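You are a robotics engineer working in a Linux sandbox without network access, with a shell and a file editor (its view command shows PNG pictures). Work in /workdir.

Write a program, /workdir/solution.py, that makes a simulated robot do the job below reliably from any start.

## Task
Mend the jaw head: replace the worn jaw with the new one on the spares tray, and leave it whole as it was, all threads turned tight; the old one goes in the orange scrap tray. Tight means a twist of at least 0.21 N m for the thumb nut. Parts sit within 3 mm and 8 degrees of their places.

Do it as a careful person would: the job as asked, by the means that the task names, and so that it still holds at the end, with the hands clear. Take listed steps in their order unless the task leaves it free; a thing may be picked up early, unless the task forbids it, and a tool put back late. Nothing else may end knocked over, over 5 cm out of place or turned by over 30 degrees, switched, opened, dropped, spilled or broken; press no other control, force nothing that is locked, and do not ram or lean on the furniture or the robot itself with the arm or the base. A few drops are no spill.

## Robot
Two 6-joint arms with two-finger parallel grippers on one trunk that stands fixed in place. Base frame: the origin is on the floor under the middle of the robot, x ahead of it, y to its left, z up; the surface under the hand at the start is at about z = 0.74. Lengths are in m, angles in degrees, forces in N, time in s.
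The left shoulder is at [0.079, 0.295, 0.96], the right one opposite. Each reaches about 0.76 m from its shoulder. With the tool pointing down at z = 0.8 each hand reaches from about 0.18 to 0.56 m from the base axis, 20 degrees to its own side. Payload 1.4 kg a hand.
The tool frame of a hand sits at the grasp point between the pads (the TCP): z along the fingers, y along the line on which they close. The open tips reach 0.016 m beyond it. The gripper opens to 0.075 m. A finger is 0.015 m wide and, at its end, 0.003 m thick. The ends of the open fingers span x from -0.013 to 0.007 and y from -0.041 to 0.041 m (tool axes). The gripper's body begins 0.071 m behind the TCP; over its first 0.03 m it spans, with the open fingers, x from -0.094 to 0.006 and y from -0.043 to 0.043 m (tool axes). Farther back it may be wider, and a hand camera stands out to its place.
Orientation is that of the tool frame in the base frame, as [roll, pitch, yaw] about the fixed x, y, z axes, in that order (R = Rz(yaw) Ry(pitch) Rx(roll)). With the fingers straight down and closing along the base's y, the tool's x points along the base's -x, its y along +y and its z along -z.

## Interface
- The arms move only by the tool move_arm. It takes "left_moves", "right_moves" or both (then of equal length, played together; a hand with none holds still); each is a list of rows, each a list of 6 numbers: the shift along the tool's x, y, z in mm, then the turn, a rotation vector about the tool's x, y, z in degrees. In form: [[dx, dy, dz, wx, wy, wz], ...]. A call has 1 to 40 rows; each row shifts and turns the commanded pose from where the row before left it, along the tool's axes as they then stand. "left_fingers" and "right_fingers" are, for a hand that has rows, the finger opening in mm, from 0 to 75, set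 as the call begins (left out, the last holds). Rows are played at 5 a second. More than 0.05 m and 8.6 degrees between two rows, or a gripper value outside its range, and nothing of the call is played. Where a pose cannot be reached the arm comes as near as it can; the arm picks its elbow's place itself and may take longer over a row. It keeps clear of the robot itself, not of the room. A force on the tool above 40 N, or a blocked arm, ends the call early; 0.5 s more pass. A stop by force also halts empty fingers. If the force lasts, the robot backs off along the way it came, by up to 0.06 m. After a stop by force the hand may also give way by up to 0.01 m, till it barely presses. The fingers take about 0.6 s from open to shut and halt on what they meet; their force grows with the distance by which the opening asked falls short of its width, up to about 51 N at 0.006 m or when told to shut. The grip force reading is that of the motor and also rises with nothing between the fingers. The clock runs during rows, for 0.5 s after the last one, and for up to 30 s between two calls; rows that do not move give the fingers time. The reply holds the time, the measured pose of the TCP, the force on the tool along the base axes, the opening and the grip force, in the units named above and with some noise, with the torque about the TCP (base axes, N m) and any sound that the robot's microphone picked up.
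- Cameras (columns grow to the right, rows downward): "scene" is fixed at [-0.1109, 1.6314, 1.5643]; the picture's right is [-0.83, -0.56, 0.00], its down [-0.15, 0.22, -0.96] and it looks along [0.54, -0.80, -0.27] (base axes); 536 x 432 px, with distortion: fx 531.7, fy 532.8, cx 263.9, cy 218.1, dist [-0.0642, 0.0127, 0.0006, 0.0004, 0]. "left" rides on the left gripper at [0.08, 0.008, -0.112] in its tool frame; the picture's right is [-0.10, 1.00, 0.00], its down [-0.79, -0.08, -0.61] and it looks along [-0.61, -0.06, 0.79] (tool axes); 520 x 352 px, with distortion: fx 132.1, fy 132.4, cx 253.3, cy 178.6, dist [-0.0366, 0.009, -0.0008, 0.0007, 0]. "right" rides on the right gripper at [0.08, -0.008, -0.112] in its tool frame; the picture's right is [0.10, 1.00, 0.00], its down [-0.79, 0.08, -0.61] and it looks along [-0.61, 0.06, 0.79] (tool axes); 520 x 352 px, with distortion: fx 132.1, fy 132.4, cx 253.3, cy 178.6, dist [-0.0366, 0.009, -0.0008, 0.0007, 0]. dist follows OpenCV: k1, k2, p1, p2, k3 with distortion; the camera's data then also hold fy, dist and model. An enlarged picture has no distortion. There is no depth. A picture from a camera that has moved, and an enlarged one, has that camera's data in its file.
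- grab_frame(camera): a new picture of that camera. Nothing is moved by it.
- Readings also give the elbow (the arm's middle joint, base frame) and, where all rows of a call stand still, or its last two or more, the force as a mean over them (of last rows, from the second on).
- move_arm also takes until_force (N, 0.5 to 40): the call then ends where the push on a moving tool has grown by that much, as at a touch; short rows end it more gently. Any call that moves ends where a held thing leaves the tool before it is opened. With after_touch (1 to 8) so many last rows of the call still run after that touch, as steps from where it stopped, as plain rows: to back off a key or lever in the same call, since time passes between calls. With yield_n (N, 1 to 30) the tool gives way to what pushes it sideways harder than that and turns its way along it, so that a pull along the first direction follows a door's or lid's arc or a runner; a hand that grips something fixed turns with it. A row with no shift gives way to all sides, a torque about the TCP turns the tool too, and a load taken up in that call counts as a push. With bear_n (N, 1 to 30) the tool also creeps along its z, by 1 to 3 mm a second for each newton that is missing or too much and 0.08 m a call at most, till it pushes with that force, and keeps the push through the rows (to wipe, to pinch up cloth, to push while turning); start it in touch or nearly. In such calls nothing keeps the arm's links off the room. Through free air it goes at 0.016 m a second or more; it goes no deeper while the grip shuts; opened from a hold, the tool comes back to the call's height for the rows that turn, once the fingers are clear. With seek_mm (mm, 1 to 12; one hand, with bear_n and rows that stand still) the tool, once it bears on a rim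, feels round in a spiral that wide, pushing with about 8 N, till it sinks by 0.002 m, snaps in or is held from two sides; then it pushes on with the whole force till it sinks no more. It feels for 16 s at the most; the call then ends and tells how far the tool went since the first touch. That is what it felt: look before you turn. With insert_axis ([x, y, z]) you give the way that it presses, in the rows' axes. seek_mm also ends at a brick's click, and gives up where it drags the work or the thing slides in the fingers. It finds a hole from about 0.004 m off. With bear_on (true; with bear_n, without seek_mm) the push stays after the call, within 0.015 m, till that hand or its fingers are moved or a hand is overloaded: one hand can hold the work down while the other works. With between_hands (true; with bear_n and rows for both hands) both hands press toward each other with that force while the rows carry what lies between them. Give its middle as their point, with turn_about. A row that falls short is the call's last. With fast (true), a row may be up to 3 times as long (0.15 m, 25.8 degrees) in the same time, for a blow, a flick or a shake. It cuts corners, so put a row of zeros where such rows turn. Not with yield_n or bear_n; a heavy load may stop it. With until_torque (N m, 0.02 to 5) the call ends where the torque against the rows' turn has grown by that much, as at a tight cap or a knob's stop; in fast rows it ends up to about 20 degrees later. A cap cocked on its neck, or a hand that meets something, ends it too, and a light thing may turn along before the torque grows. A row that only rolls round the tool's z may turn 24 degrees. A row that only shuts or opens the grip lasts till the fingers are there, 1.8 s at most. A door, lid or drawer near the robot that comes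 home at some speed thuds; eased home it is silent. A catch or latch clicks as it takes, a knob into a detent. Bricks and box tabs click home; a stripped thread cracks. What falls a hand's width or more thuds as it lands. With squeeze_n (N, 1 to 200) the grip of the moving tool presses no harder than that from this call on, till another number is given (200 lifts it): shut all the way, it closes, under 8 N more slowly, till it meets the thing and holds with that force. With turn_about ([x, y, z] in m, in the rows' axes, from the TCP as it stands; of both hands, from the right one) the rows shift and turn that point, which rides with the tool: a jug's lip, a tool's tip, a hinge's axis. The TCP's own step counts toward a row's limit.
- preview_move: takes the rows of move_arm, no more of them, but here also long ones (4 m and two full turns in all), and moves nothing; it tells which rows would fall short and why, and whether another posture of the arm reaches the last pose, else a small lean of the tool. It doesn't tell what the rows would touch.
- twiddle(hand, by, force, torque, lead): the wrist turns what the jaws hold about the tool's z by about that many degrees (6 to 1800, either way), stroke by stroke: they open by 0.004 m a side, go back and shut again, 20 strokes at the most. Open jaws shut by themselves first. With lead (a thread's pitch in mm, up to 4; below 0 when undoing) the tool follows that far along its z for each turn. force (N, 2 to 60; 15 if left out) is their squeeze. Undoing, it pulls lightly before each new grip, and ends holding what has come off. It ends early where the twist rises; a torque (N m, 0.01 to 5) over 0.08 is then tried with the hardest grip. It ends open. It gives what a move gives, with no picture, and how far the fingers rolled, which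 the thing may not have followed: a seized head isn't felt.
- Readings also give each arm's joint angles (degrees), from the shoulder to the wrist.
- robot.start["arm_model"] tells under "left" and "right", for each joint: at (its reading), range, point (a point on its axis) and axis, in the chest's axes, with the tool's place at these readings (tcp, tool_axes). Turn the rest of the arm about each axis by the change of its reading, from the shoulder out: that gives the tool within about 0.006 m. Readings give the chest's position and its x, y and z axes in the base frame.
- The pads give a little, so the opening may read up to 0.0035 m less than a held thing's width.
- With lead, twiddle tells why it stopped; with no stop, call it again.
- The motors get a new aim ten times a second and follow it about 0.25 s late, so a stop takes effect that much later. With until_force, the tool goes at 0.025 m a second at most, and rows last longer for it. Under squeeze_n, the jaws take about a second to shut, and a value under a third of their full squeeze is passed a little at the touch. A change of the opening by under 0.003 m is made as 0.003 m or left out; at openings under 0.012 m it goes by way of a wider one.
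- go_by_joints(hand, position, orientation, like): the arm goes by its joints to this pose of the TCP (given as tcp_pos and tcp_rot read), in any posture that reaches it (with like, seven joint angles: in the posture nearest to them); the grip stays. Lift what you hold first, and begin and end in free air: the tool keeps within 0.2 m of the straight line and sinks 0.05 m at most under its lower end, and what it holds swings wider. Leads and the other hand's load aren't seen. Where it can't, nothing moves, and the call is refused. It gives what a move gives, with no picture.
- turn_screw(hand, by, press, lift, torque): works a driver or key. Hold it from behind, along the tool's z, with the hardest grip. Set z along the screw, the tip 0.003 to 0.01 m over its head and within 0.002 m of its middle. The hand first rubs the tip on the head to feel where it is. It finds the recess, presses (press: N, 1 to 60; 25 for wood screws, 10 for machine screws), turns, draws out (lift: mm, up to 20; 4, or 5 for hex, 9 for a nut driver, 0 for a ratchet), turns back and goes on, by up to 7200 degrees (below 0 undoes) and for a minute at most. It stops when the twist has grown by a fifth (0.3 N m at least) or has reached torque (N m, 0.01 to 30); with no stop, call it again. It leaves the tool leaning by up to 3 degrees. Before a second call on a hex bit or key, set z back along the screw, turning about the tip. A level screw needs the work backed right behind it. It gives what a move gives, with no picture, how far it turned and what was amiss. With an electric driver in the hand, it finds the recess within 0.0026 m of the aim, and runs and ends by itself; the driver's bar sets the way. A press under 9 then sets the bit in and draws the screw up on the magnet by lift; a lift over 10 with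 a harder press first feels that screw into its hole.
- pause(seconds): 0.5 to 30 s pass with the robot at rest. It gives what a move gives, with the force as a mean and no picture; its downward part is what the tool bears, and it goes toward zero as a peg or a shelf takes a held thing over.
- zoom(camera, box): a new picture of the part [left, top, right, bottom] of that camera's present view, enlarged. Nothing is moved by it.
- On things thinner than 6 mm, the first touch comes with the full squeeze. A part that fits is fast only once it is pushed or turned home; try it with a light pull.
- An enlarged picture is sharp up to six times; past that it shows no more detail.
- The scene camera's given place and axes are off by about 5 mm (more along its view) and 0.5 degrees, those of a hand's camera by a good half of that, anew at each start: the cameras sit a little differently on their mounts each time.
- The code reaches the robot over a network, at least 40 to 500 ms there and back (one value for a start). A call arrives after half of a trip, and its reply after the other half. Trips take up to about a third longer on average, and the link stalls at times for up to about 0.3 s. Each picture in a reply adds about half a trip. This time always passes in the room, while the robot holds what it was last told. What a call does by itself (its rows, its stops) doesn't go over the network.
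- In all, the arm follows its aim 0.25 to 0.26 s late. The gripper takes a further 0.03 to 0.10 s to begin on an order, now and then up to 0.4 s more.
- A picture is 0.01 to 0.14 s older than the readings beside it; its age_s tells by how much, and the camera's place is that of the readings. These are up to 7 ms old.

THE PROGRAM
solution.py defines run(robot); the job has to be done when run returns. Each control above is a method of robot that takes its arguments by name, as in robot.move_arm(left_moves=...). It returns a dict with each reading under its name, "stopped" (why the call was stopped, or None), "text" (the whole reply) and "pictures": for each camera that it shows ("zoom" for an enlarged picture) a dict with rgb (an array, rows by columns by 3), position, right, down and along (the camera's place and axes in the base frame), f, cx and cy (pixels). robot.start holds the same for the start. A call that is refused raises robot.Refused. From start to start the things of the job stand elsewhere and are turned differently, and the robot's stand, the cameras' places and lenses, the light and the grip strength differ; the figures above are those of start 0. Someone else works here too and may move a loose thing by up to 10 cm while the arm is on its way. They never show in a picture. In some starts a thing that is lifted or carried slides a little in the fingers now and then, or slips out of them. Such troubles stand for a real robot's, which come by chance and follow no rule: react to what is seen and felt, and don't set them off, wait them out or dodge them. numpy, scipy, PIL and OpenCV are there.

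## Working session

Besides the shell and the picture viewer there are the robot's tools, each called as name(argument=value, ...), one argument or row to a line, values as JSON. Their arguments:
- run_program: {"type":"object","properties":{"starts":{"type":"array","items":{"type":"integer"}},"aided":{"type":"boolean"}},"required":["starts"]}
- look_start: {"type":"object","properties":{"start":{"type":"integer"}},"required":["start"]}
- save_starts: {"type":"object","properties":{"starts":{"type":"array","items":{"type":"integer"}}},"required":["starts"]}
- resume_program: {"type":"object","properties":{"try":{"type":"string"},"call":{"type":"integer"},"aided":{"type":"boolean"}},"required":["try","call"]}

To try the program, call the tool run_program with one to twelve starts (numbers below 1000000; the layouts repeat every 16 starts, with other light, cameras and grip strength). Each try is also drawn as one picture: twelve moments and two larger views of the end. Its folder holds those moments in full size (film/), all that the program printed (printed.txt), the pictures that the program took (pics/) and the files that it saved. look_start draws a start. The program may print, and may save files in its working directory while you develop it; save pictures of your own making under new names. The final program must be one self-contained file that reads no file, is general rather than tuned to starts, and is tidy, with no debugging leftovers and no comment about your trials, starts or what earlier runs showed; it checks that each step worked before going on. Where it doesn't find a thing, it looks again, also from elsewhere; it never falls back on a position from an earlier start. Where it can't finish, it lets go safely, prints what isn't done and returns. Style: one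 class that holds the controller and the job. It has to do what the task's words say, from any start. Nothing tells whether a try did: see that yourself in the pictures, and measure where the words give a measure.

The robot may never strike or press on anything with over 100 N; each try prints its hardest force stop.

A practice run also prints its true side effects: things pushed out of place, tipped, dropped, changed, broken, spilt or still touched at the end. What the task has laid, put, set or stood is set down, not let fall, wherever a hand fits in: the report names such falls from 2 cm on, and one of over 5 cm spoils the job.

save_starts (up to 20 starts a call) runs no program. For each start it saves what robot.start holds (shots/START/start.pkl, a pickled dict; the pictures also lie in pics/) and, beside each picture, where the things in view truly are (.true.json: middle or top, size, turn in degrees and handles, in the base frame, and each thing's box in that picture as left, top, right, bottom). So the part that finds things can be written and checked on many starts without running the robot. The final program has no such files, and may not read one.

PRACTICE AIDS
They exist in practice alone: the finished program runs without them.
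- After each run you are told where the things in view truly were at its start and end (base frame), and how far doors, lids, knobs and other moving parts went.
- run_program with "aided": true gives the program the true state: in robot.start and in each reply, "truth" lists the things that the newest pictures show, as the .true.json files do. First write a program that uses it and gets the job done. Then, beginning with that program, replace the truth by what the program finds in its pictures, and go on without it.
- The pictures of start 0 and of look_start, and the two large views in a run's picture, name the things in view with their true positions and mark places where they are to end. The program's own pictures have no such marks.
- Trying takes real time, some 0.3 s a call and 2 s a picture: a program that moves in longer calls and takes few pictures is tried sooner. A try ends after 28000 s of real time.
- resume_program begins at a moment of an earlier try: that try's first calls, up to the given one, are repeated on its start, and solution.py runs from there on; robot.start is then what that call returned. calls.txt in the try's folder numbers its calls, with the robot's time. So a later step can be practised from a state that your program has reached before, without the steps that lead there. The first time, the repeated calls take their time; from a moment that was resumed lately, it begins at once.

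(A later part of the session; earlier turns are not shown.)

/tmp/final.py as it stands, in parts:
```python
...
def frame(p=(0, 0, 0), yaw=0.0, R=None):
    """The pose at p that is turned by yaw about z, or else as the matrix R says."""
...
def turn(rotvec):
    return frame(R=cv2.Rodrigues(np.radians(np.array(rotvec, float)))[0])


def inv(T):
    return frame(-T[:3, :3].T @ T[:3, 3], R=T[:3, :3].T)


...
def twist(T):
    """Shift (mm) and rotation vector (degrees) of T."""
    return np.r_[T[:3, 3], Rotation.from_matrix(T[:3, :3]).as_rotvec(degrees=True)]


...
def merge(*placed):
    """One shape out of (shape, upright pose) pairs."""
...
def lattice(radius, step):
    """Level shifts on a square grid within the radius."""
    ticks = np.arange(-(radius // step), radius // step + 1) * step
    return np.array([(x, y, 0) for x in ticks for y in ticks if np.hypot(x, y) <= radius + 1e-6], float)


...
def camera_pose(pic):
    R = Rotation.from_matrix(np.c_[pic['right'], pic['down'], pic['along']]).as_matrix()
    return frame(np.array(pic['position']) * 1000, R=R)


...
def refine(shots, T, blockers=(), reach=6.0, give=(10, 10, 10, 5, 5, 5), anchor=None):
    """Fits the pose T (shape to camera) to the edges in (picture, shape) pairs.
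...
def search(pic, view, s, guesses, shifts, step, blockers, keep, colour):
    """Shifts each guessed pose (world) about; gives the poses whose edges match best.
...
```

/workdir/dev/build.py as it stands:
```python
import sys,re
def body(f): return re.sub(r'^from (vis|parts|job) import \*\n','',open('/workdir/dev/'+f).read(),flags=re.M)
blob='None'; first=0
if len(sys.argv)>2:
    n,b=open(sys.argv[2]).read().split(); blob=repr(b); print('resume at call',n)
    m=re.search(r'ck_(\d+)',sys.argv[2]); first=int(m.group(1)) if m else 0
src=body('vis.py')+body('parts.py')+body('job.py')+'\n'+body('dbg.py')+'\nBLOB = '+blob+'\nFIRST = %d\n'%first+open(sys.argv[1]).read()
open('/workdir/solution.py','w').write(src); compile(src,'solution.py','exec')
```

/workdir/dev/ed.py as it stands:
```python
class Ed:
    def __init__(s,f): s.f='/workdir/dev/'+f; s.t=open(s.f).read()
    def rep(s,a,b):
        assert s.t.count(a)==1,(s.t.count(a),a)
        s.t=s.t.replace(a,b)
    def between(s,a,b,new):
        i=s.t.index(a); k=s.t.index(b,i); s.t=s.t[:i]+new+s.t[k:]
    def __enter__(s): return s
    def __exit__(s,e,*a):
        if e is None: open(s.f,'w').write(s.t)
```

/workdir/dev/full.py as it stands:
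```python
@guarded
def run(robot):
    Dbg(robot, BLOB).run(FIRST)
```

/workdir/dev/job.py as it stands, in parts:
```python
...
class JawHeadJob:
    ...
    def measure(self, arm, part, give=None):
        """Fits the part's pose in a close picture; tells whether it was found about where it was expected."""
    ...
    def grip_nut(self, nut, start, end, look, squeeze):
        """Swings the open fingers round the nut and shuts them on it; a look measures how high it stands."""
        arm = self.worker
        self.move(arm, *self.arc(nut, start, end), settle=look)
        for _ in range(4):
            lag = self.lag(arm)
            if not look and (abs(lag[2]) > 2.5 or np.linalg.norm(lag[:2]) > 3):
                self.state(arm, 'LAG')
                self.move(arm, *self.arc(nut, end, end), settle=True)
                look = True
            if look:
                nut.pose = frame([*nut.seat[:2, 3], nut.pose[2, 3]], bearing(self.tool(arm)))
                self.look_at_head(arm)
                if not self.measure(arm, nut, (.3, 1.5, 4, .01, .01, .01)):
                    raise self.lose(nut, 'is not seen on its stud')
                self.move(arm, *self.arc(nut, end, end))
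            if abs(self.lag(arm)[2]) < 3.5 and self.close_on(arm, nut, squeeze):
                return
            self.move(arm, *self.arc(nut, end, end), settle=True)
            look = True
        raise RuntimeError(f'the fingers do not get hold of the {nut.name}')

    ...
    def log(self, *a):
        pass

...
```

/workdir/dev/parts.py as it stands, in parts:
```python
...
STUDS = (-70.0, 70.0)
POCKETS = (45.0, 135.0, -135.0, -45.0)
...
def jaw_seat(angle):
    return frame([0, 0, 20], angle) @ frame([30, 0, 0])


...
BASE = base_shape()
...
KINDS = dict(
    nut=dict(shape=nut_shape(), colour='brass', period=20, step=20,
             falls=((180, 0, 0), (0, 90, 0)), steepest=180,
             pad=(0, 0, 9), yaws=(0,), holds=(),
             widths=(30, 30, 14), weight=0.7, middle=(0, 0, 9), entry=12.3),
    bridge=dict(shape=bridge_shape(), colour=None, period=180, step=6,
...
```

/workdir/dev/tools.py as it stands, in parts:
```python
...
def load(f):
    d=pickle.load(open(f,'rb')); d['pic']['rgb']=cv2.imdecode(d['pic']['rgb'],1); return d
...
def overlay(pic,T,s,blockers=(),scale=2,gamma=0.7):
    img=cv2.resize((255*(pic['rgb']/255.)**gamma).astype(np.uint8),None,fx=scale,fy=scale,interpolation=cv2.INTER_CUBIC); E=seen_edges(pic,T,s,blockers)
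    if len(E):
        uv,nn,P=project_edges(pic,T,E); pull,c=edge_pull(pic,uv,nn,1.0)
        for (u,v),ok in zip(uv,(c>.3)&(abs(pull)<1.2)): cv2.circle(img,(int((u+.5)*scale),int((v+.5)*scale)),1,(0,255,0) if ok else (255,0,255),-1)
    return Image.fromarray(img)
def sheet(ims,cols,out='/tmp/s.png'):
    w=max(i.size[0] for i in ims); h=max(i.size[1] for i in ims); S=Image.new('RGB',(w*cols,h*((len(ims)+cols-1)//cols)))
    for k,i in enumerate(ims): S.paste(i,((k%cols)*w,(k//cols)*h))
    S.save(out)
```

View /tmp/s.png

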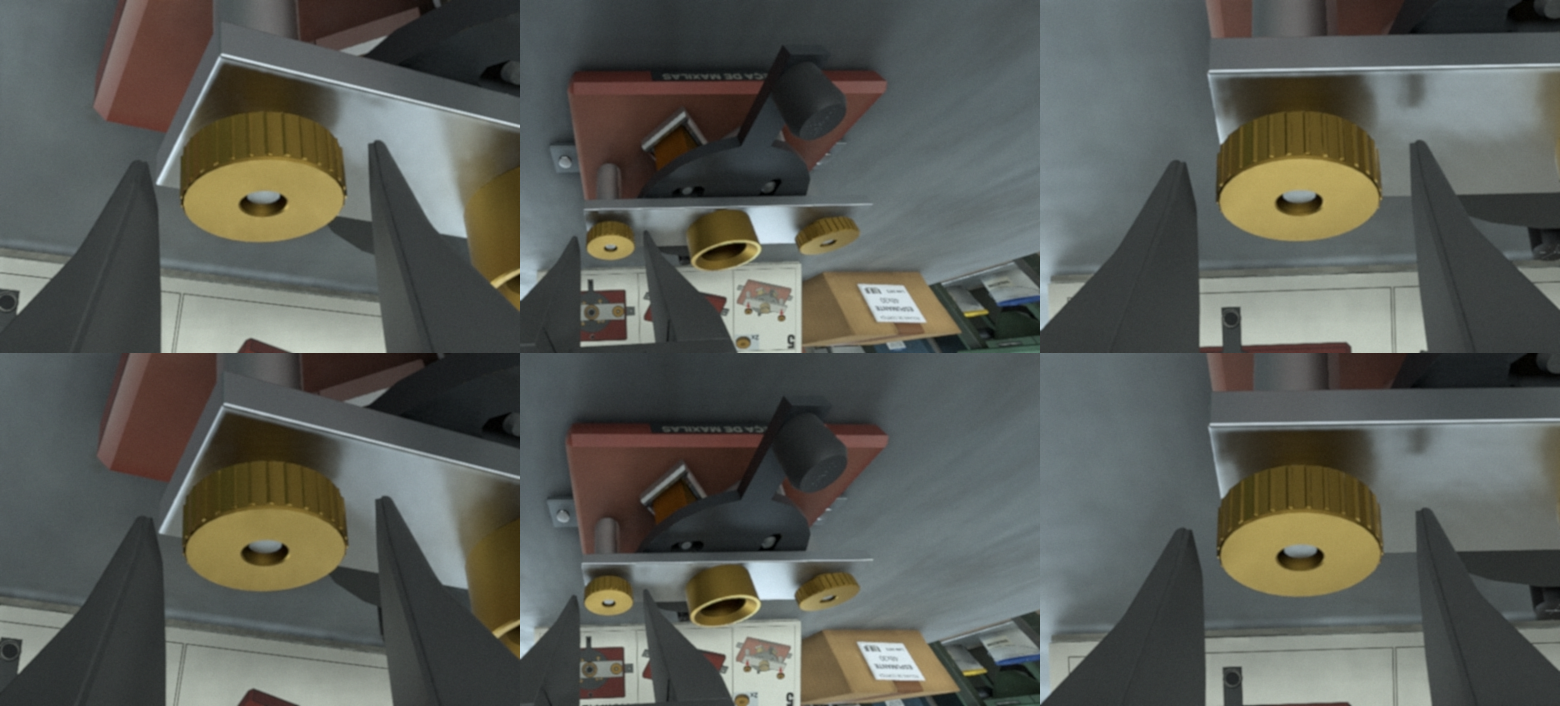

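```bash
cd /workdir; cat > /tmp/off.py <<'EOF'
import sys, json; sys.path.insert(0,'/workdir/dev')
from tools import *
def pic(n):
    f='/workdir/runs/028_start1002/pics/%d_zoom'%n; d=json.load(open(f+'.json')); d['rgb']=np.array(Image.open(f+'.png').convert('RGB')); return d
S=merge((BASE,np.eye(4)),*[(KINDS['jaw']['shape'],jaw_seat(a)) for a in POCKETS],(KINDS['ring']['shape'],frame([0,0,56])),(KINDS['bridge']['shape'],frame([0,0,65])),*[(KINDS['nut']['shape'],frame([0,y,73])) for y in STUDS])
nut=KINDS['nut']['shape']; ims=[]
for a,b in ((874,875),(898,899)):
    A,B=pic(a),pic(b); view=inv(camera_pose(A))@frame([525,130,740])
    best=[]
    g=[turn([rx,ry,0])@frame([0,0,z],yaw) for z in (-14,-7,0,7,14) for yaw in (-4,0,4) for rx in (-3,0,3) for ry in (-3,0,3)]
    for T in search(A,view,S,g,lattice(28,4),4,[],10,None): best.append(refine([(A,S)],view@T,[],9))
    T,share,c=max(best,key=quality); print('head',round(share,2),c)
    yaw=0
    G=T@frame([0,-70,73],yaw)
    for give in ((.3,1.5,4,.01,.01,.01),(1,1.5,4,.01,.01,.01),(3,3,4,1,1,1)):
        r=refine([(B,nut)],G,[],10,give); print(b,give,round(r[1],2),r[2],twist(inv(G)@r[0]))
        ims.append(overlay(B,r[0],nut,scale=1))
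sheet(ims,3)
EOF
python3 /tmp/off.py
```

```text
head 0.87 659
875 (0.3, 1.5, 4, 0.01, 0.01, 0.01) 0.63 78 [-0.05  0.07  0.41  0.    0.   -0.  ]
875 (1, 1.5, 4, 0.01, 0.01, 0.01) 0.64 78 [-0.76  0.07  0.74 -0.   -0.   -0.  ]
875 (3, 3, 4, 1, 1, 1) 0.79 78 [-1.54  0.05  1.17 -0.02 -0.11  0.  ]
head 0.87 656
899 (0.3, 1.5, 4, 0.01, 0.01, 0.01) 0.62 76 [-0.07  0.13  0.37 -0.    0.   -0.  ]
899 (1, 1.5, 4, 0.01, 0.01, 0.01) 0.71 76 [-0.77  0.16  0.71 -0.   -0.   -0.  ]
899 (3, 3, 4, 1, 1, 1) 0.78 76 [-1.3   0.15  1.01  0.02 -0.19 -0.  ]
```

```bash
cd /workdir/dev; python3 - <<'EOF'
from ed import Ed
with Ed('job.py') as e:
    e.rep('''                if not self.measure(arm, nut, (.3, 1.5, 4, .01, .01, .01)):
''', '''                if not any(self.measure(arm, nut, (ahead, 1.5, 4, .01, .01, .01)) for ahead in (.3, 3)):
''')
EOF
cd ..; python3 dev/build.py dev/full.py; cat dev/tr.sh; df -h /workdir | tail -1
```

```text
#!/bin/bash
for r in "$@"; do echo "== $r"; grep -E "TROUBLE|NOTE|BAD" $r/log.txt | grep -v "torque grew" | sed -E 's/lag \[[^]]*\] F \[[^]]*\] T \[[^]]*\]//; s/; the commanded pose is now the measured one//; s/ +/ /g' | cut -c1-${W:-170}; done
/dev/vda        252G   11G   71G  13% /
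```

run_program(
  starts=[2004,2005,2006,2007,2003,2019,2000,2001,2002,2011,2012,2015],
  aided=true,
)

```text
start 2004: the program ran to its end; ended at 1965 s after 784 calls; force stops 0; side effects: none; picture: runs/029_start2004/film.png
truly, at the start (base frame, m): jaw middle [0.504, 0.251, 0.781], turned 135.0 degrees; jaw middle [0.477, -0.076, 0.765], turned -21.0 degrees; cam ring middle [0.508, 0.23, 0.812], turned -90.0 degrees; funnel bridge middle [0.525, 0.23, 0.82], turned -90.0 degrees; thumb nut middle [0.525, 0.3, 0.82], turned -90.0 degrees; thumb nut middle [0.525, 0.16, 0.82], turned -90.0 degrees; worn jaw middle [0.504, 0.209, 0.781], turned -135.0 degrees; orange scrap tray top [0.64, -0.07, 0.744], turned -90.0 degrees; spares tray middle [0.481, -0.077, 0.748], turned -111.0 degrees; scrap tray middle [0.64, -0.07, 0.755], turned -90.0 degrees
truly, at the end (base frame, m): jaw middle [0.546, 0.209, 0.781], turned -45.0 degrees; jaw middle [0.504, 0.251, 0.781], turned 135.0 degrees; jaw middle [0.504, 0.209, 0.781], turned -136.0 degrees; cam ring middle [0.509, 0.23, 0.812], turned -90.0 degrees; funnel bridge middle [0.526, 0.23, 0.82], turned -90.0 degrees; thumb nut middle [0.525, 0.3, 0.82], turned 6.0 degrees; thumb nut middle [0.525, 0.16, 0.82], turned -144.0 degrees; worn jaw middle [0.642, -0.076, 0.765], turned -158.0 degrees; orange scrap tray top [0.64, -0.07, 0.744], turned -90.0 degrees; spares tray middle [0.483, -0.079, 0.748], turned -110.0 degrees
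Trying to take the right thumb nut off: the right thumb nut slipped out of the fingers.
Trying to put the new jaw in: the new jaw slipped out of the fingers.
The right thumb nut is tight at 0.39 N m.
The left thumb nut is tight at 0.38 N m.
The right thumb nut is tight at 0.38 N m.
The jaw head is mended.

start 2005: the program ran to its end; ended at 1836 s after 758 calls; force stops 0; side effects: none; picture: runs/029_start2005/film.png
truly, at the start (base frame, m): jaw middle [0.504, 0.151, 0.781], turned 135.0 degrees; jaw middle [0.483, -0.087, 0.765], turned 15.0 degrees; cam ring middle [0.508, 0.13, 0.812], turned -90.0 degrees; funnel bridge middle [0.525, 0.13, 0.82], turned -90.0 degrees; thumb nut middle [0.525, 0.2, 0.82], turned -90.0 degrees; thumb nut middle [0.525, 0.06, 0.82], turned -90.0 degrees; worn jaw middle [0.504, 0.109, 0.781], turned -135.0 degrees; orange scrap tray top [0.64, -0.17, 0.744], turned -90.0 degrees; spares tray middle [0.487, -0.086, 0.748], turned -75.0 degrees
truly, at the end (base frame, m): jaw middle [0.546, 0.109, 0.781], turned -45.0 degrees; jaw middle [0.504, 0.151, 0.781], turned 135.0 degrees; jaw middle [0.504, 0.109, 0.781], turned -136.0 degrees; cam ring middle [0.508, 0.13, 0.812], turned -90.0 degrees; funnel bridge middle [0.526, 0.129, 0.82], turned -90.0 degrees; thumb nut middle [0.525, 0.2, 0.82], turned -39.0 degrees; thumb nut middle [0.525, 0.06, 0.82], turned 0.0 degrees; worn jaw middle [0.636, -0.17, 0.765], turned -166.0 degrees; orange scrap tray top [0.64, -0.17, 0.744], turned -90.0 degrees; spares tray middle [0.487, -0.086, 0.748], turned -75.0 degrees
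The right thumb nut is tight at 0.35 N m.
The left thumb nut is tight at 0.36 N m.
The right thumb nut is tight at 0.40 N m.
The jaw head is mended.

start 2006: the program ran to its end; ended at 2154 s after 825 calls; force stops 0; side effects: none; picture: runs/029_start2006/film.png
truly, at the start (base frame, m): jaw middle [0.504, 0.151, 0.781], turned 135.0 degrees; jaw middle [0.394, -0.192, 0.765], turned 19.0 degrees; cam ring middle [0.508, 0.13, 0.812], turned -90.0 degrees; funnel bridge middle [0.525, 0.13, 0.82], turned -90.0 degrees; thumb nut middle [0.525, 0.2, 0.82], turned -90.0 degrees; thumb nut middle [0.525, 0.06, 0.82], turned -90.0 degrees; worn jaw middle [0.504, 0.109, 0.781], turned -135.0 degrees; orange scrap tray top [0.64, -0.17, 0.744], turned -90.0 degrees; spares tray middle [0.397, -0.191, 0.748], turned -71.0 degrees
truly, at the end (base frame, m): jaw middle [0.546, 0.109, 0.781], turned -45.0 degrees; jaw middle [0.504, 0.151, 0.781], turned 135.0 degrees; jaw middle [0.504, 0.108, 0.781], turned -136.0 degrees; cam ring middle [0.508, 0.13, 0.812], turned -90.0 degrees; funnel bridge middle [0.526, 0.129, 0.82], turned -90.0 degrees; thumb nut middle [0.525, 0.2, 0.82], turned 40.0 degrees; thumb nut middle [0.525, 0.06, 0.82], turned 80.0 degrees; worn jaw middle [0.638, -0.171, 0.765], turned -167.0 degrees; orange scrap tray top [0.64, -0.17, 0.744], turned -90.0 degrees; spares tray middle [0.397, -0.191, 0.748], turned -71.0 degrees
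The right thumb nut is tight at 0.36 N m.
Trying to screw the left thumb nut on: the left thumb nut slipped out of the fingers.
The left thumb nut is tight at 0.39 N m.
The right thumb nut is tight at 0.40 N m.
The jaw head is mended.

start 2007: the program ran to its end; ended at 2221 s after 807 calls; force stops 0; side effects: none; picture: runs/029_start2007/film.png
truly, at the start (base frame, m): jaw middle [0.504, 0.201, 0.781], turned 135.0 degrees; jaw middle [0.462, -0.107, 0.765], turned 16.0 degrees; cam ring middle [0.508, 0.18, 0.812], turned -90.0 degrees; funnel bridge middle [0.525, 0.18, 0.82], turned -90.0 degrees; thumb nut middle [0.525, 0.25, 0.82], turned -90.0 degrees; thumb nut middle [0.525, 0.11, 0.82], turned -90.0 degrees; worn jaw middle [0.504, 0.159, 0.781], turned -135.0 degrees; orange scrap tray top [0.64, -0.12, 0.744], turned -90.0 degrees; spares tray middle [0.465, -0.106, 0.748], turned -74.0 degrees; scrap tray middle [0.64, -0.12, 0.755], turned -90.0 degrees
truly, at the end (base frame, m): jaw middle [0.546, 0.159, 0.781], turned -45.0 degrees; jaw middle [0.504, 0.201, 0.781], turned 135.0 degrees; jaw middle [0.504, 0.159, 0.781], turned -136.0 degrees; cam ring middle [0.509, 0.18, 0.812], turned -90.0 degrees; funnel bridge middle [0.526, 0.181, 0.82], turned -90.0 degrees; thumb nut middle [0.525, 0.25, 0.82], turned 13.0 degrees; thumb nut middle [0.525, 0.11, 0.82], turned 78.0 degrees; worn jaw middle [0.641, -0.118, 0.765], turned -162.0 degrees; orange scrap tray top [0.64, -0.12, 0.744], turned -90.0 degrees; spares tray middle [0.465, -0.106, 0.748], turned -74.0 degrees
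The right thumb nut is tight at 0.42 N m.
The left thumb nut is tight at 0.36 N m.
The right thumb nut is tight at 0.41 N m.
The jaw head is mended.

start 2003: the program ran to its end; ended at 1952 s after 762 calls; force stops 0; side effects: none; picture: runs/029_start2003/film.png
truly, at the start (base frame, m): jaw middle [0.534, -0.179, 0.781], turned 90.0 degrees; jaw middle [0.285, -0.349, 0.765], turned -10.0 degrees; cam ring middle [0.522, -0.196, 0.812], turned -135.0 degrees; funnel bridge middle [0.534, -0.209, 0.82], turned -135.0 degrees; thumb nut middle [0.583, -0.159, 0.82], turned -135.0 degrees; thumb nut middle [0.484, -0.258, 0.82], turned -135.0 degrees; worn jaw middle [0.504, -0.209, 0.781], turned 180.0 degrees; orange scrap tray top [0.403, -0.502, 0.744], turned -135.0 degrees; spares tray middle [0.289, -0.35, 0.748], turned -100.0 degrees; scrap tray middle [0.403, -0.502, 0.755], turned -135.0 degrees
truly, at the end (base frame, m): jaw middle [0.534, -0.239, 0.781], turned -90.0 degrees; jaw middle [0.534, -0.179, 0.781], turned 90.0 degrees; jaw middle [0.504, -0.208, 0.781], turned -179.0 degrees; cam ring middle [0.523, -0.197, 0.812], turned -135.0 degrees; funnel bridge middle [0.534, -0.208, 0.82], turned -135.0 degrees; thumb nut middle [0.583, -0.159, 0.82], turned -83.0 degrees; thumb nut middle [0.484, -0.258, 0.82], turned -6.0 degrees; worn jaw middle [0.403, -0.506, 0.765], turned 148.0 degrees; orange scrap tray top [0.403, -0.502, 0.744], turned -135.0 degrees; spares tray middle [0.289, -0.35, 0.748], turned -100.0 degrees; scrap tray middle [0.403, -0.502, 0.755], turned -135.0 degrees; leaflet middle [0.711, -0.357, 0.873], turned -127.0 degrees
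The right thumb nut is tight at 0.35 N m.
The left thumb nut is tight at 0.39 N m.
The right thumb nut is tight at 0.41 N m.
The jaw head is mended.

start 2019: the program ran to its end; ended at 2022 s after 840 calls; force stops 0; side effects: none; picture: runs/029_start2019/film.png
truly, at the start (base frame, m): jaw middle [0.285, -0.349, 0.765], turned -10.0 degrees; cam ring middle [0.522, -0.196, 0.812], turned -135.0 degrees; funnel bridge middle [0.534, -0.209, 0.82], turned -135.0 degrees; thumb nut middle [0.583, -0.159, 0.82], turned -135.0 degrees; thumb nut middle [0.484, -0.258, 0.82], turned -135.0 degrees; worn jaw middle [0.504, -0.209, 0.781], turned 180.0 degrees; orange scrap tray top [0.403, -0.502, 0.744], turned -135.0 degrees; spares tray middle [0.289, -0.35, 0.748], turned -100.0 degrees; scrap tray middle [0.403, -0.502, 0.755], turned -135.0 degrees
truly, at the end (base frame, m): jaw middle [0.534, -0.238, 0.781], turned -90.0 degrees; jaw middle [0.534, -0.178, 0.781], turned 90.0 degrees; jaw middle [0.504, -0.209, 0.781], turned 180.0 degrees; cam ring middle [0.523, -0.196, 0.812], turned -135.0 degrees; funnel bridge middle [0.534, -0.208, 0.82], turned -135.0 degrees; thumb nut middle [0.583, -0.159, 0.82], turned -84.0 degrees; thumb nut middle [0.484, -0.258, 0.82], turned -6.0 degrees; worn jaw middle [0.404, -0.502, 0.765], turned 149.0 degrees; orange scrap tray top [0.403, -0.502, 0.744], turned -135.0 degrees; spares tray middle [0.289, -0.35, 0.748], turned -100.0 degrees; scrap tray middle [0.403, -0.502, 0.755], turned -135.0 degrees; leaflet middle [0.711, -0.357, 0.873], turned -127.0 degrees
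Trying to put the funnel bridge back: the funnel bridge slipped out of the fingers.
Trying to put the funnel bridge back: the funnel bridge slipped out of the fingers.
The right thumb nut is tight at 0.36 N m.
The left thumb nut is tight at 0.39 N m.
The right thumb nut is tight at 0.37 N m.
The jaw head is mended.

start 2000: the program ran to its end; ended at 1813 s after 686 calls; force stops 0; side effects: none; picture: runs/029_start2000/film.png
truly, at the start (base frame, m): jaw middle [0.504, 0.201, 0.781], turned 135.0 degrees; jaw middle [0.466, -0.165, 0.765], turned -14.0 degrees; cam ring middle [0.508, 0.18, 0.812], turned -90.0 degrees; funnel bridge middle [0.525, 0.18, 0.82], turned -90.0 degrees; thumb nut middle [0.525, 0.25, 0.82], turned -90.0 degrees; thumb nut middle [0.525, 0.11, 0.82], turned -90.0 degrees; worn jaw middle [0.504, 0.159, 0.781], turned -135.0 degrees; orange scrap tray top [0.64, -0.12, 0.744], turned -90.0 degrees; spares tray middle [0.47, -0.166, 0.748], turned -104.0 degrees
truly, at the end (base frame, m): jaw middle [0.546, 0.159, 0.781], turned -45.0 degrees; jaw middle [0.504, 0.201, 0.781], turned 135.0 degrees; jaw middle [0.504, 0.158, 0.781], turned -136.0 degrees; cam ring middle [0.508, 0.18, 0.812], turned -90.0 degrees; funnel bridge middle [0.526, 0.18, 0.82], turned -90.0 degrees; thumb nut middle [0.525, 0.25, 0.82], turned 5.0 degrees; thumb nut middle [0.525, 0.11, 0.82], turned -36.0 degrees; worn jaw middle [0.639, -0.119, 0.765], turned -162.0 degrees; orange scrap tray top [0.64, -0.12, 0.744], turned -90.0 degrees; spares tray middle [0.47, -0.166, 0.748], turned -104.0 degrees
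Trying to put the funnel bridge back: the funnel bridge is not where it was.
The right thumb nut is tight at 0.34 N m.
Trying to screw the left thumb nut on: the left thumb nut slipped out of the fingers.
The left thumb nut is tight at 0.36 N m.
The right thumb nut is tight at 0.43 N m.
The jaw head is mended.

start 2001: the program ran to its end; ended at 2126 s after 791 calls; force stops 0; side effects: none; picture: runs/029_start2001/film.png
truly, at the start (base frame, m): jaw middle [0.504, 0.151, 0.781], turned 135.0 degrees; jaw middle [0.41, -0.182, 0.765], turned 36.0 degrees; cam ring middle [0.508, 0.13, 0.812], turned -90.0 degrees; funnel bridge middle [0.525, 0.13, 0.82], turned -90.0 degrees; thumb nut middle [0.525, 0.2, 0.82], turned -90.0 degrees; thumb nut middle [0.525, 0.06, 0.82], turned -90.0 degrees; worn jaw middle [0.504, 0.109, 0.781], turned -135.0 degrees; orange scrap tray top [0.64, -0.17, 0.744], turned -90.0 degrees; spares tray middle [0.413, -0.18, 0.748], turned -54.0 degrees
truly, at the end (base frame, m): jaw middle [0.546, 0.109, 0.781], turned -45.0 degrees; jaw middle [0.504, 0.151, 0.781], turned 135.0 degrees; jaw middle [0.504, 0.109, 0.781], turned -136.0 degrees; cam ring middle [0.509, 0.13, 0.812], turned -90.0 degrees; funnel bridge middle [0.526, 0.13, 0.82], turned -90.0 degrees; thumb nut middle [0.525, 0.2, 0.82], turned 11.0 degrees; thumb nut middle [0.525, 0.06, 0.82], turned 68.0 degrees; worn jaw middle [0.639, -0.172, 0.765], turned -167.0 degrees; orange scrap tray top [0.64, -0.17, 0.744], turned -90.0 degrees; spares tray middle [0.413, -0.18, 0.748], turned -54.0 degrees
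The right thumb nut is tight at 0.45 N m.
The left thumb nut is tight at 0.42 N m.
The right thumb nut is tight at 0.40 N m.
The jaw head is mended.

start 2002: the program ran to its end; ended at 2369 s after 868 calls; force stops 0; side effects: none; picture: runs/029_start2002/film.png
truly, at the start (base frame, m): jaw middle [0.504, 0.151, 0.781], turned 135.0 degrees; jaw middle [0.489, -0.11, 0.765], turned -17.0 degrees; cam ring middle [0.508, 0.13, 0.812], turned -90.0 degrees; funnel bridge middle [0.525, 0.13, 0.82], turned -90.0 degrees; thumb nut middle [0.525, 0.2, 0.82], turned -90.0 degrees; thumb nut middle [0.525, 0.06, 0.82], turned -90.0 degrees; worn jaw middle [0.504, 0.109, 0.781], turned -135.0 degrees; orange scrap tray top [0.64, -0.17, 0.744], turned -90.0 degrees; spares tray middle [0.493, -0.111, 0.748], turned -107.0 degrees
truly, at the end (base frame, m): jaw middle [0.546, 0.109, 0.781], turned -45.0 degrees; jaw middle [0.504, 0.151, 0.781], turned 135.0 degrees; jaw middle [0.504, 0.109, 0.781], turned -136.0 degrees; cam ring middle [0.508, 0.13, 0.812], turned -90.0 degrees; funnel bridge middle [0.526, 0.13, 0.82], turned -90.0 degrees; thumb nut middle [0.525, 0.2, 0.82], turned -86.0 degrees; thumb nut middle [0.525, 0.06, 0.82], turned 73.0 degrees; worn jaw middle [0.643, -0.168, 0.765], turned -166.0 degrees; orange scrap tray top [0.64, -0.17, 0.744], turned -90.0 degrees; spares tray middle [0.493, -0.111, 0.748], turned -107.0 degrees
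Trying to put the cam ring back: the cam ring slipped out of the fingers.
The right thumb nut is tight at 0.41 N m.
Trying to screw the left thumb nut on: the left thumb nut slipped out of the fingers.
The left thumb nut is tight at 0.35 N m.
The right thumb nut is tight at 0.39 N m.
The jaw head is mended.

start 2011: the program ran to its end; ended at 1887 s after 761 calls; force stops 0; side effects: none; picture: runs/029_start2011/film.png
truly, at the start (base frame, m): jaw middle [0.504, 0.201, 0.781], turned 135.0 degrees; jaw middle [0.491, -0.105, 0.765], turned 1.0 degrees; cam ring middle [0.508, 0.18, 0.812], turned -90.0 degrees; funnel bridge middle [0.525, 0.18, 0.82], turned -90.0 degrees; thumb nut middle [0.525, 0.25, 0.82], turned -90.0 degrees; orange scrap tray top [0.64, -0.12, 0.744], turned -90.0 degrees; spares tray middle [0.495, -0.105, 0.748], turned -89.0 degrees; scrap tray middle [0.64, -0.12, 0.755], turned -90.0 degrees
truly, at the end (base frame, m): jaw middle [0.546, 0.158, 0.781], turned -45.0 degrees; jaw middle [0.547, 0.201, 0.781], turned 45.0 degrees; jaw middle [0.504, 0.201, 0.781], turned 135.0 degrees; jaw middle [0.504, 0.159, 0.781], turned -136.0 degrees; cam ring middle [0.509, 0.18, 0.812], turned -90.0 degrees; funnel bridge middle [0.526, 0.179, 0.82], turned -90.0 degrees; thumb nut middle [0.525, 0.25, 0.82], turned -40.0 degrees; thumb nut middle [0.525, 0.11, 0.82], turned 80.0 degrees; worn jaw middle [0.639, -0.12, 0.765], turned -162.0 degrees; orange scrap tray top [0.64, -0.12, 0.744], turned -90.0 degrees; spares tray middle [0.495, -0.105, 0.748], turned -89.0 degrees
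Trying to put the cam ring back: the cam ring is not where it was.
The right thumb nut is tight at 0.42 N m.
The left thumb nut is tight at 0.36 N m.
The right thumb nut is tight at 0.37 N m.
The jaw head is mended.

start 2012: the program ran to its end; ended at 2131 s after 734 calls; force stops 0; side effects: none; picture: runs/029_start2012/film.png
truly, at the start (base frame, m): jaw middle [0.504, 0.151, 0.781], turned 135.0 degrees; jaw middle [0.413, -0.185, 0.765], turned 10.0 degrees; cam ring middle [0.508, 0.13, 0.812], turned -90.0 degrees; funnel bridge middle [0.525, 0.13, 0.82], turned -90.0 degrees; thumb nut middle [0.525, 0.2, 0.82], turned -90.0 degrees; thumb nut middle [0.525, 0.06, 0.82], turned -90.0 degrees; worn jaw middle [0.504, 0.109, 0.781], turned -135.0 degrees; orange scrap tray top [0.64, -0.17, 0.744], turned -90.0 degrees; spares tray middle [0.417, -0.184, 0.748], turned -80.0 degrees
truly, at the end (base frame, m): jaw middle [0.546, 0.109, 0.781], turned -45.0 degrees; jaw middle [0.504, 0.151, 0.781], turned 135.0 degrees; jaw middle [0.504, 0.109, 0.781], turned -136.0 degrees; cam ring middle [0.509, 0.129, 0.812], turned -90.0 degrees; funnel bridge middle [0.526, 0.129, 0.82], turned -90.0 degrees; thumb nut middle [0.525, 0.2, 0.82], turned 13.0 degrees; thumb nut middle [0.525, 0.06, 0.82], turned 73.0 degrees; worn jaw middle [0.643, -0.169, 0.765], turned -166.0 degrees; orange scrap tray top [0.64, -0.17, 0.744], turned -90.0 degrees; spares tray middle [0.417, -0.184, 0.748], turned -80.0 degrees
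The right thumb nut is tight at 0.34 N m.
The left thumb nut is tight at 0.38 N m.
The right thumb nut is tight at 0.38 N m.
The jaw head is mended.

start 2015: the program ran to its end; ended at 2103 s after 736 calls; force stops 0; side effects: none; picture: runs/029_start2015/film.png
truly, at the start (base frame, m): jaw middle [0.504, 0.151, 0.781], turned 135.0 degrees; jaw middle [0.435, -0.19, 0.765], turned 38.0 degrees; cam ring middle [0.508, 0.13, 0.812], turned -90.0 degrees; funnel bridge middle [0.525, 0.13, 0.82], turned -90.0 degrees; thumb nut middle [0.525, 0.2, 0.82], turned -90.0 degrees; thumb nut middle [0.525, 0.06, 0.82], turned -90.0 degrees; worn jaw middle [0.504, 0.109, 0.781], turned -135.0 degrees; orange scrap tray top [0.64, -0.17, 0.744], turned -90.0 degrees; spares tray middle [0.438, -0.187, 0.748], turned -52.0 degrees
truly, at the end (base frame, m): jaw middle [0.546, 0.109, 0.781], turned -45.0 degrees; jaw middle [0.504, 0.151, 0.781], turned 135.0 degrees; jaw middle [0.504, 0.108, 0.781], turned -136.0 degrees; cam ring middle [0.508, 0.13, 0.812], turned -90.0 degrees; funnel bridge middle [0.526, 0.129, 0.82], turned -90.0 degrees; thumb nut middle [0.525, 0.2, 0.82], turned 14.0 degrees; thumb nut middle [0.525, 0.06, 0.82], turned 66.0 degrees; worn jaw middle [0.64, -0.169, 0.765], turned -166.0 degrees; orange scrap tray top [0.64, -0.17, 0.744], turned -90.0 degrees; spares tray middle [0.438, -0.187, 0.748], turned -52.0 degrees
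The right thumb nut is tight at 0.36 N m.
The left thumb nut is tight at 0.35 N m.
The right thumb nut is tight at 0.35 N m.
The jaw head is mended.
```

```bash
cd /workdir; W=150 dev/tr.sh runs/029_start* | head -70; python3 - <<'EOF'
import glob,re,collections
P=collections.defaultdict(list); H=[]; D=[]
for r in sorted(glob.glob('/workdir/runs/02[3-9]_start*/log.txt')):
    step=None; n=collections.Counter()
    for l in open(r):
        w=l.split()
        if len(w)>2 and w[1]=='STEP': step=int(w[2])
        if len(w)>1 and w[1]=='pressed': n[step]+=1
        if len(w)>3 and w[1]=='head': H.append(float(w[3]))
    for k,v in n.items(): P[k].append(v)
for k in sorted(P): print(k,sorted(collections.Counter(P[k]).items()))
H.sort(); print(len(H),H[:12],H[len(H)//100],H[len(H)//2])
EOF
```

```text
== runs/029_start2000
 979.5 TROUBLE the funnel bridge is not where it was
1445.0 NOTE tool [ -0.43 180.5 86.23] gap 0.0 39.4 stopped in row 4 (left hand): the held thing left the tool
1445.0 TROUBLE the left thumb nut slipped out of the fingers
== runs/029_start2001
== runs/029_start2002
1095.1 NOTE tool [ 61.74 172.66 140.82] gap 0.0 37.4 stopped in row 8 (left hand): the held thing left the tool
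1095.1 TROUBLE the cam ring slipped out of the fingers
1701.5 NOTE tool [ 3.29 98.38 138.66] gap 0.0 39.6 heard: thud stopped in row 15 (left hand): the held thing left the tool
1701.5 TROUBLE the left thumb nut slipped out of the fingers
== runs/029_start2003
== runs/029_start2004
 324.6 NOTE tool [-148.65 -48.06 101.94] gap 0.0 39.3 heard: thud stopped in row 15 (left hand): the held thing left the tool
 324.6 TROUBLE the right thumb nut slipped out of the fingers
 787.2 NOTE tool [ -50.1 -305.36 110.29] gap 0.0 39.0 stopped in row 5 (right hand): the held thing left the tool
 787.2 TROUBLE the new jaw slipped out of the fingers
== runs/029_start2005
== runs/029_start2006
1600.8 NOTE tool [ 0.13 182.95 106.16] gap 0.0 46.2 stopped in row 6 (left hand): the held thing left the tool
1600.8 TROUBLE the left thumb nut slipped out of the fingers
== runs/029_start2007
== runs/029_start2011
 980.4 TROUBLE the cam ring is not where it was
== runs/029_start2012
== runs/029_start2015
== runs/029_start2019
1057.3 NOTE tool [-150.41 -87.19 98.89] gap 0.0 39.8 stopped in row 4 (right hand): the held thing left the tool
1057.3 TROUBLE the funnel bridge slipped out of the fingers
1102.5 NOTE tool [-153.33 -89.15 58.11] gap 30.1 0.0 stopped in row 14 (right hand): the held thing left the tool
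1102.5 TROUBLE the funnel bridge slipped out of the fingers
8 [(1, 48), (2, 1)]
9 [(1, 25)]
10 [(1, 46), (2, 3)]
11 [(1, 41), (2, 4), (3, 2), (4, 1), (5, 1)]
12 [(1, 41), (2, 5), (3, 1), (5, 1), (8, 1)]
13 [(1, 22), (2, 2)]
4044 [0.7, 0.73, 0.78, 0.78, 0.78, 0.79, 0.79, 0.79, 0.79, 0.8, 0.8, 0.8] 0.82 0.92
```

```bash
cd /workdir; awk '$1+0>=1040 && $1+0<=1150' runs/029_start2019/log.txt | cut -c1-250 | head -60
```

```text
1044.4 measure funnel bridge 0.98 226 [ 1.12  0.48 -0.2  -0.18 -0.31 -0.19] at [-148.62  -88.98   -0.15   -0.18   -0.12   -0.28]
1044.4    pic d111_funnel_bridge
1049.9 measure funnel bridge 0.94 217 [-0.53 -0.06 -0.13 -0.05  0.15 -0.01] at [-149.15  -89.04   -0.28   -0.23    0.03   -0.29]
1049.9    pic d112_funnel_bridge
1049.9 round tool [-151.73  -89.77   28.32] lag [-0.34 -0.54 -0.16 -0.06 -0.04 -0.11] F [-0.5, -0.7, -1.0] T [0.02, -0.01, 0.01] gap 58.1 0.0
1056.1 lifted tool [-152.07  -91.19   55.81] lag [-0.32 -0.98 -2.97 -0.17  0.06 -0.07] F [0.1, -0.3, -3.2] T [0.02, -0.01, -0.01] gap 40.3 54.0
1057.3 NOTE tool [-150.41  -87.19   98.89] lag [ 2.35  5.53  4.98  1.21 -0.61 -0.03] F [-0.2, -0.1, 0.0] T [-0.03, -0.02, 0.0] gap 0.0 39.8 stopped in row 4 (right hand): the held thing left the tool; the commanded pose is now the measured one
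1057.3 CHECKPOINT 10t1 call 435 real 792
1057.3 TROUBLE the funnel bridge slipped out of the fingers
1071.8    pic d113_scan
1071.8 rough 0.95 [-150.95  -92.67   -0.91    1.45   -0.16 -179.32]
1071.8 rough 0.8 [-43.03 -13.09  19.08   1.61   1.68   0.88]
1071.8 rough 0.76 [-180.69 -105.22   20.61    0.12   90.08   -0.  ]
1071.8 rough 0.71 [ -53.05 -119.61   41.56  -68.98   69.95   69.24]
1071.8 rough 0.94 [ -17.42  -13.05  100.3  -106.93   34.79  106.39]
1071.8    pic d114_search_funnel_bridge
1071.8 found funnel bridge [(0.94, 241, array([-151.,  -92.,    7.]), 0), (0.89, 162, array([-151.,  -93.,    1.]), 178)] level [(0.94, 241), (0.5, 117)]
1071.8    pic d115_found_funnel_bridge
1084.4 confirm [(0.95, 239), (0.91, 170)] [-150.92  -92.97   -0.31   -0.06   -0.66    0.67]
1084.4    pic d116_confirm_funnel_bridge
1084.4 plan funnel bridge right -0.0 20.0 [ 0.  0. 65.  0.  0.  0.] True
1091.6 measure funnel bridge 0.97 226 [-0.57  0.77  0.05 -0.15  0.52  0.01] at [-151.5   -92.21   -0.27   -0.21   -0.14    0.68]
1091.6    pic d117_funnel_bridge
1097.1 measure funnel bridge 0.97 218 [-0.83 -0.14  0.42  0.06  0.26  0.02] at [-152.33  -92.35    0.15   -0.15    0.12    0.7 ]
1097.1    pic d118_funnel_bridge
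1097.1 round tool [-154.55  -91.55   29.41] lag [-0.3   0.35  0.56  0.01 -0.08  0.11] F [-0.5, 0.6, 0.1] T [0.02, -0.01, 0.01] gap 58.1 0.1
1102.5 NOTE tool [-153.33  -89.15   58.11] lag [ 2.67  5.    4.3   1.13 -0.62 -0.14] F [-0.1, 0.9, -0.5] T [0.02, -0.05, 0.03] gap 30.1 0.0 stopped in row 14 (right hand): the held thing left the tool; the commanded pose is now the measured one
1102.5 CHECKPOINT 10t2 call 449 real 822
1102.5 TROUBLE the funnel bridge slipped out of the fingers
1118.0    pic d119_scan
1118.0 rough 0.97 [-152.28  -95.04   -0.95    0.32   -0.7     1.13]
1118.0 rough 0.74 [-42.32 -12.74  18.51   1.72   1.15   0.77]
1118.0 rough 0.73 [-182.52 -104.28   21.85    0.25   89.93    0.04]
1118.0 rough 0.66 [ -50.73 -122.15   44.6   -68.39   67.96   69.55]
1118.0 rough 0.81 [-22.21 -18.41  77.04   0.15   0.3  149.6 ]
1118.0 rough 0.58 [-56.97 -97.08  55.54  -0.01   0.3   89.84]
1118.0 rough 0.58 [-45.61 -60.41  76.88   0.17   0.74 149.72]
1118.0 rough 0.75 [-49.71  -4.64  95.44  18.76  88.43 -18.82]
1118.0    pic d120_search_funnel_bridge
1118.0 found funnel bridge [(0.93, 241, array([-152.,  -95.,    7.]), 0), (0.88, 162, array([-153.,  -95.,    3.]), 178)] level [(0.93, 241), (0.55, 117)]
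1118.0    pic d121_found_funnel_bridge
1131.5 confirm [(0.99, 241), (0.98, 163)] [-152.62  -95.24   -0.49   -0.18    0.64    1.06]
1131.5    pic d122_confirm_funnel_bridge
1131.5 plan funnel bridge right -0.0 20.0 [ 0.  0. 65.  0.  0.  0.] True
1140.2 measure funnel bridge 0.95 226 [-0.46  0.57  0.38 -0.08 -0.6   0.01] at [-153.08  -94.68   -0.11   -0.25    0.05    1.07]
1140.2    pic d123_funnel_bridge
1145.7 measure funnel bridge 0.95 219 [-0.93  0.31  0.1   0.07  0.03  0.11] at [-154.02  -94.39   -0.     -0.19    0.08    1.18]
1145.7    pic d124_funnel_bridge
1145.7 round tool [-155.46  -93.74   28.61] lag [ 0.05  0.51 -0.01  0.05 -0.07  0.06] F [0.4, 0.2, -0.2] T [-0.01, -0.03, 0.0] gap 57.7 0.1
```

```bash
cd /workdir; python3 dev/final.py; diff dev/solution_028.py solution.py; cp solution.py dev/solution_030.py
```

```text
1875 lines; over 130: 0 over 120: 0 max 120
1642c1642
<                 if not self.measure(arm, nut, (.3, 1.5, 4, .01, .01, .01)):
---
>                 if not any(self.measure(arm, nut, (ahead, 1.5, 4, .01, .01, .01)) for ahead in (.3, 3)):
```

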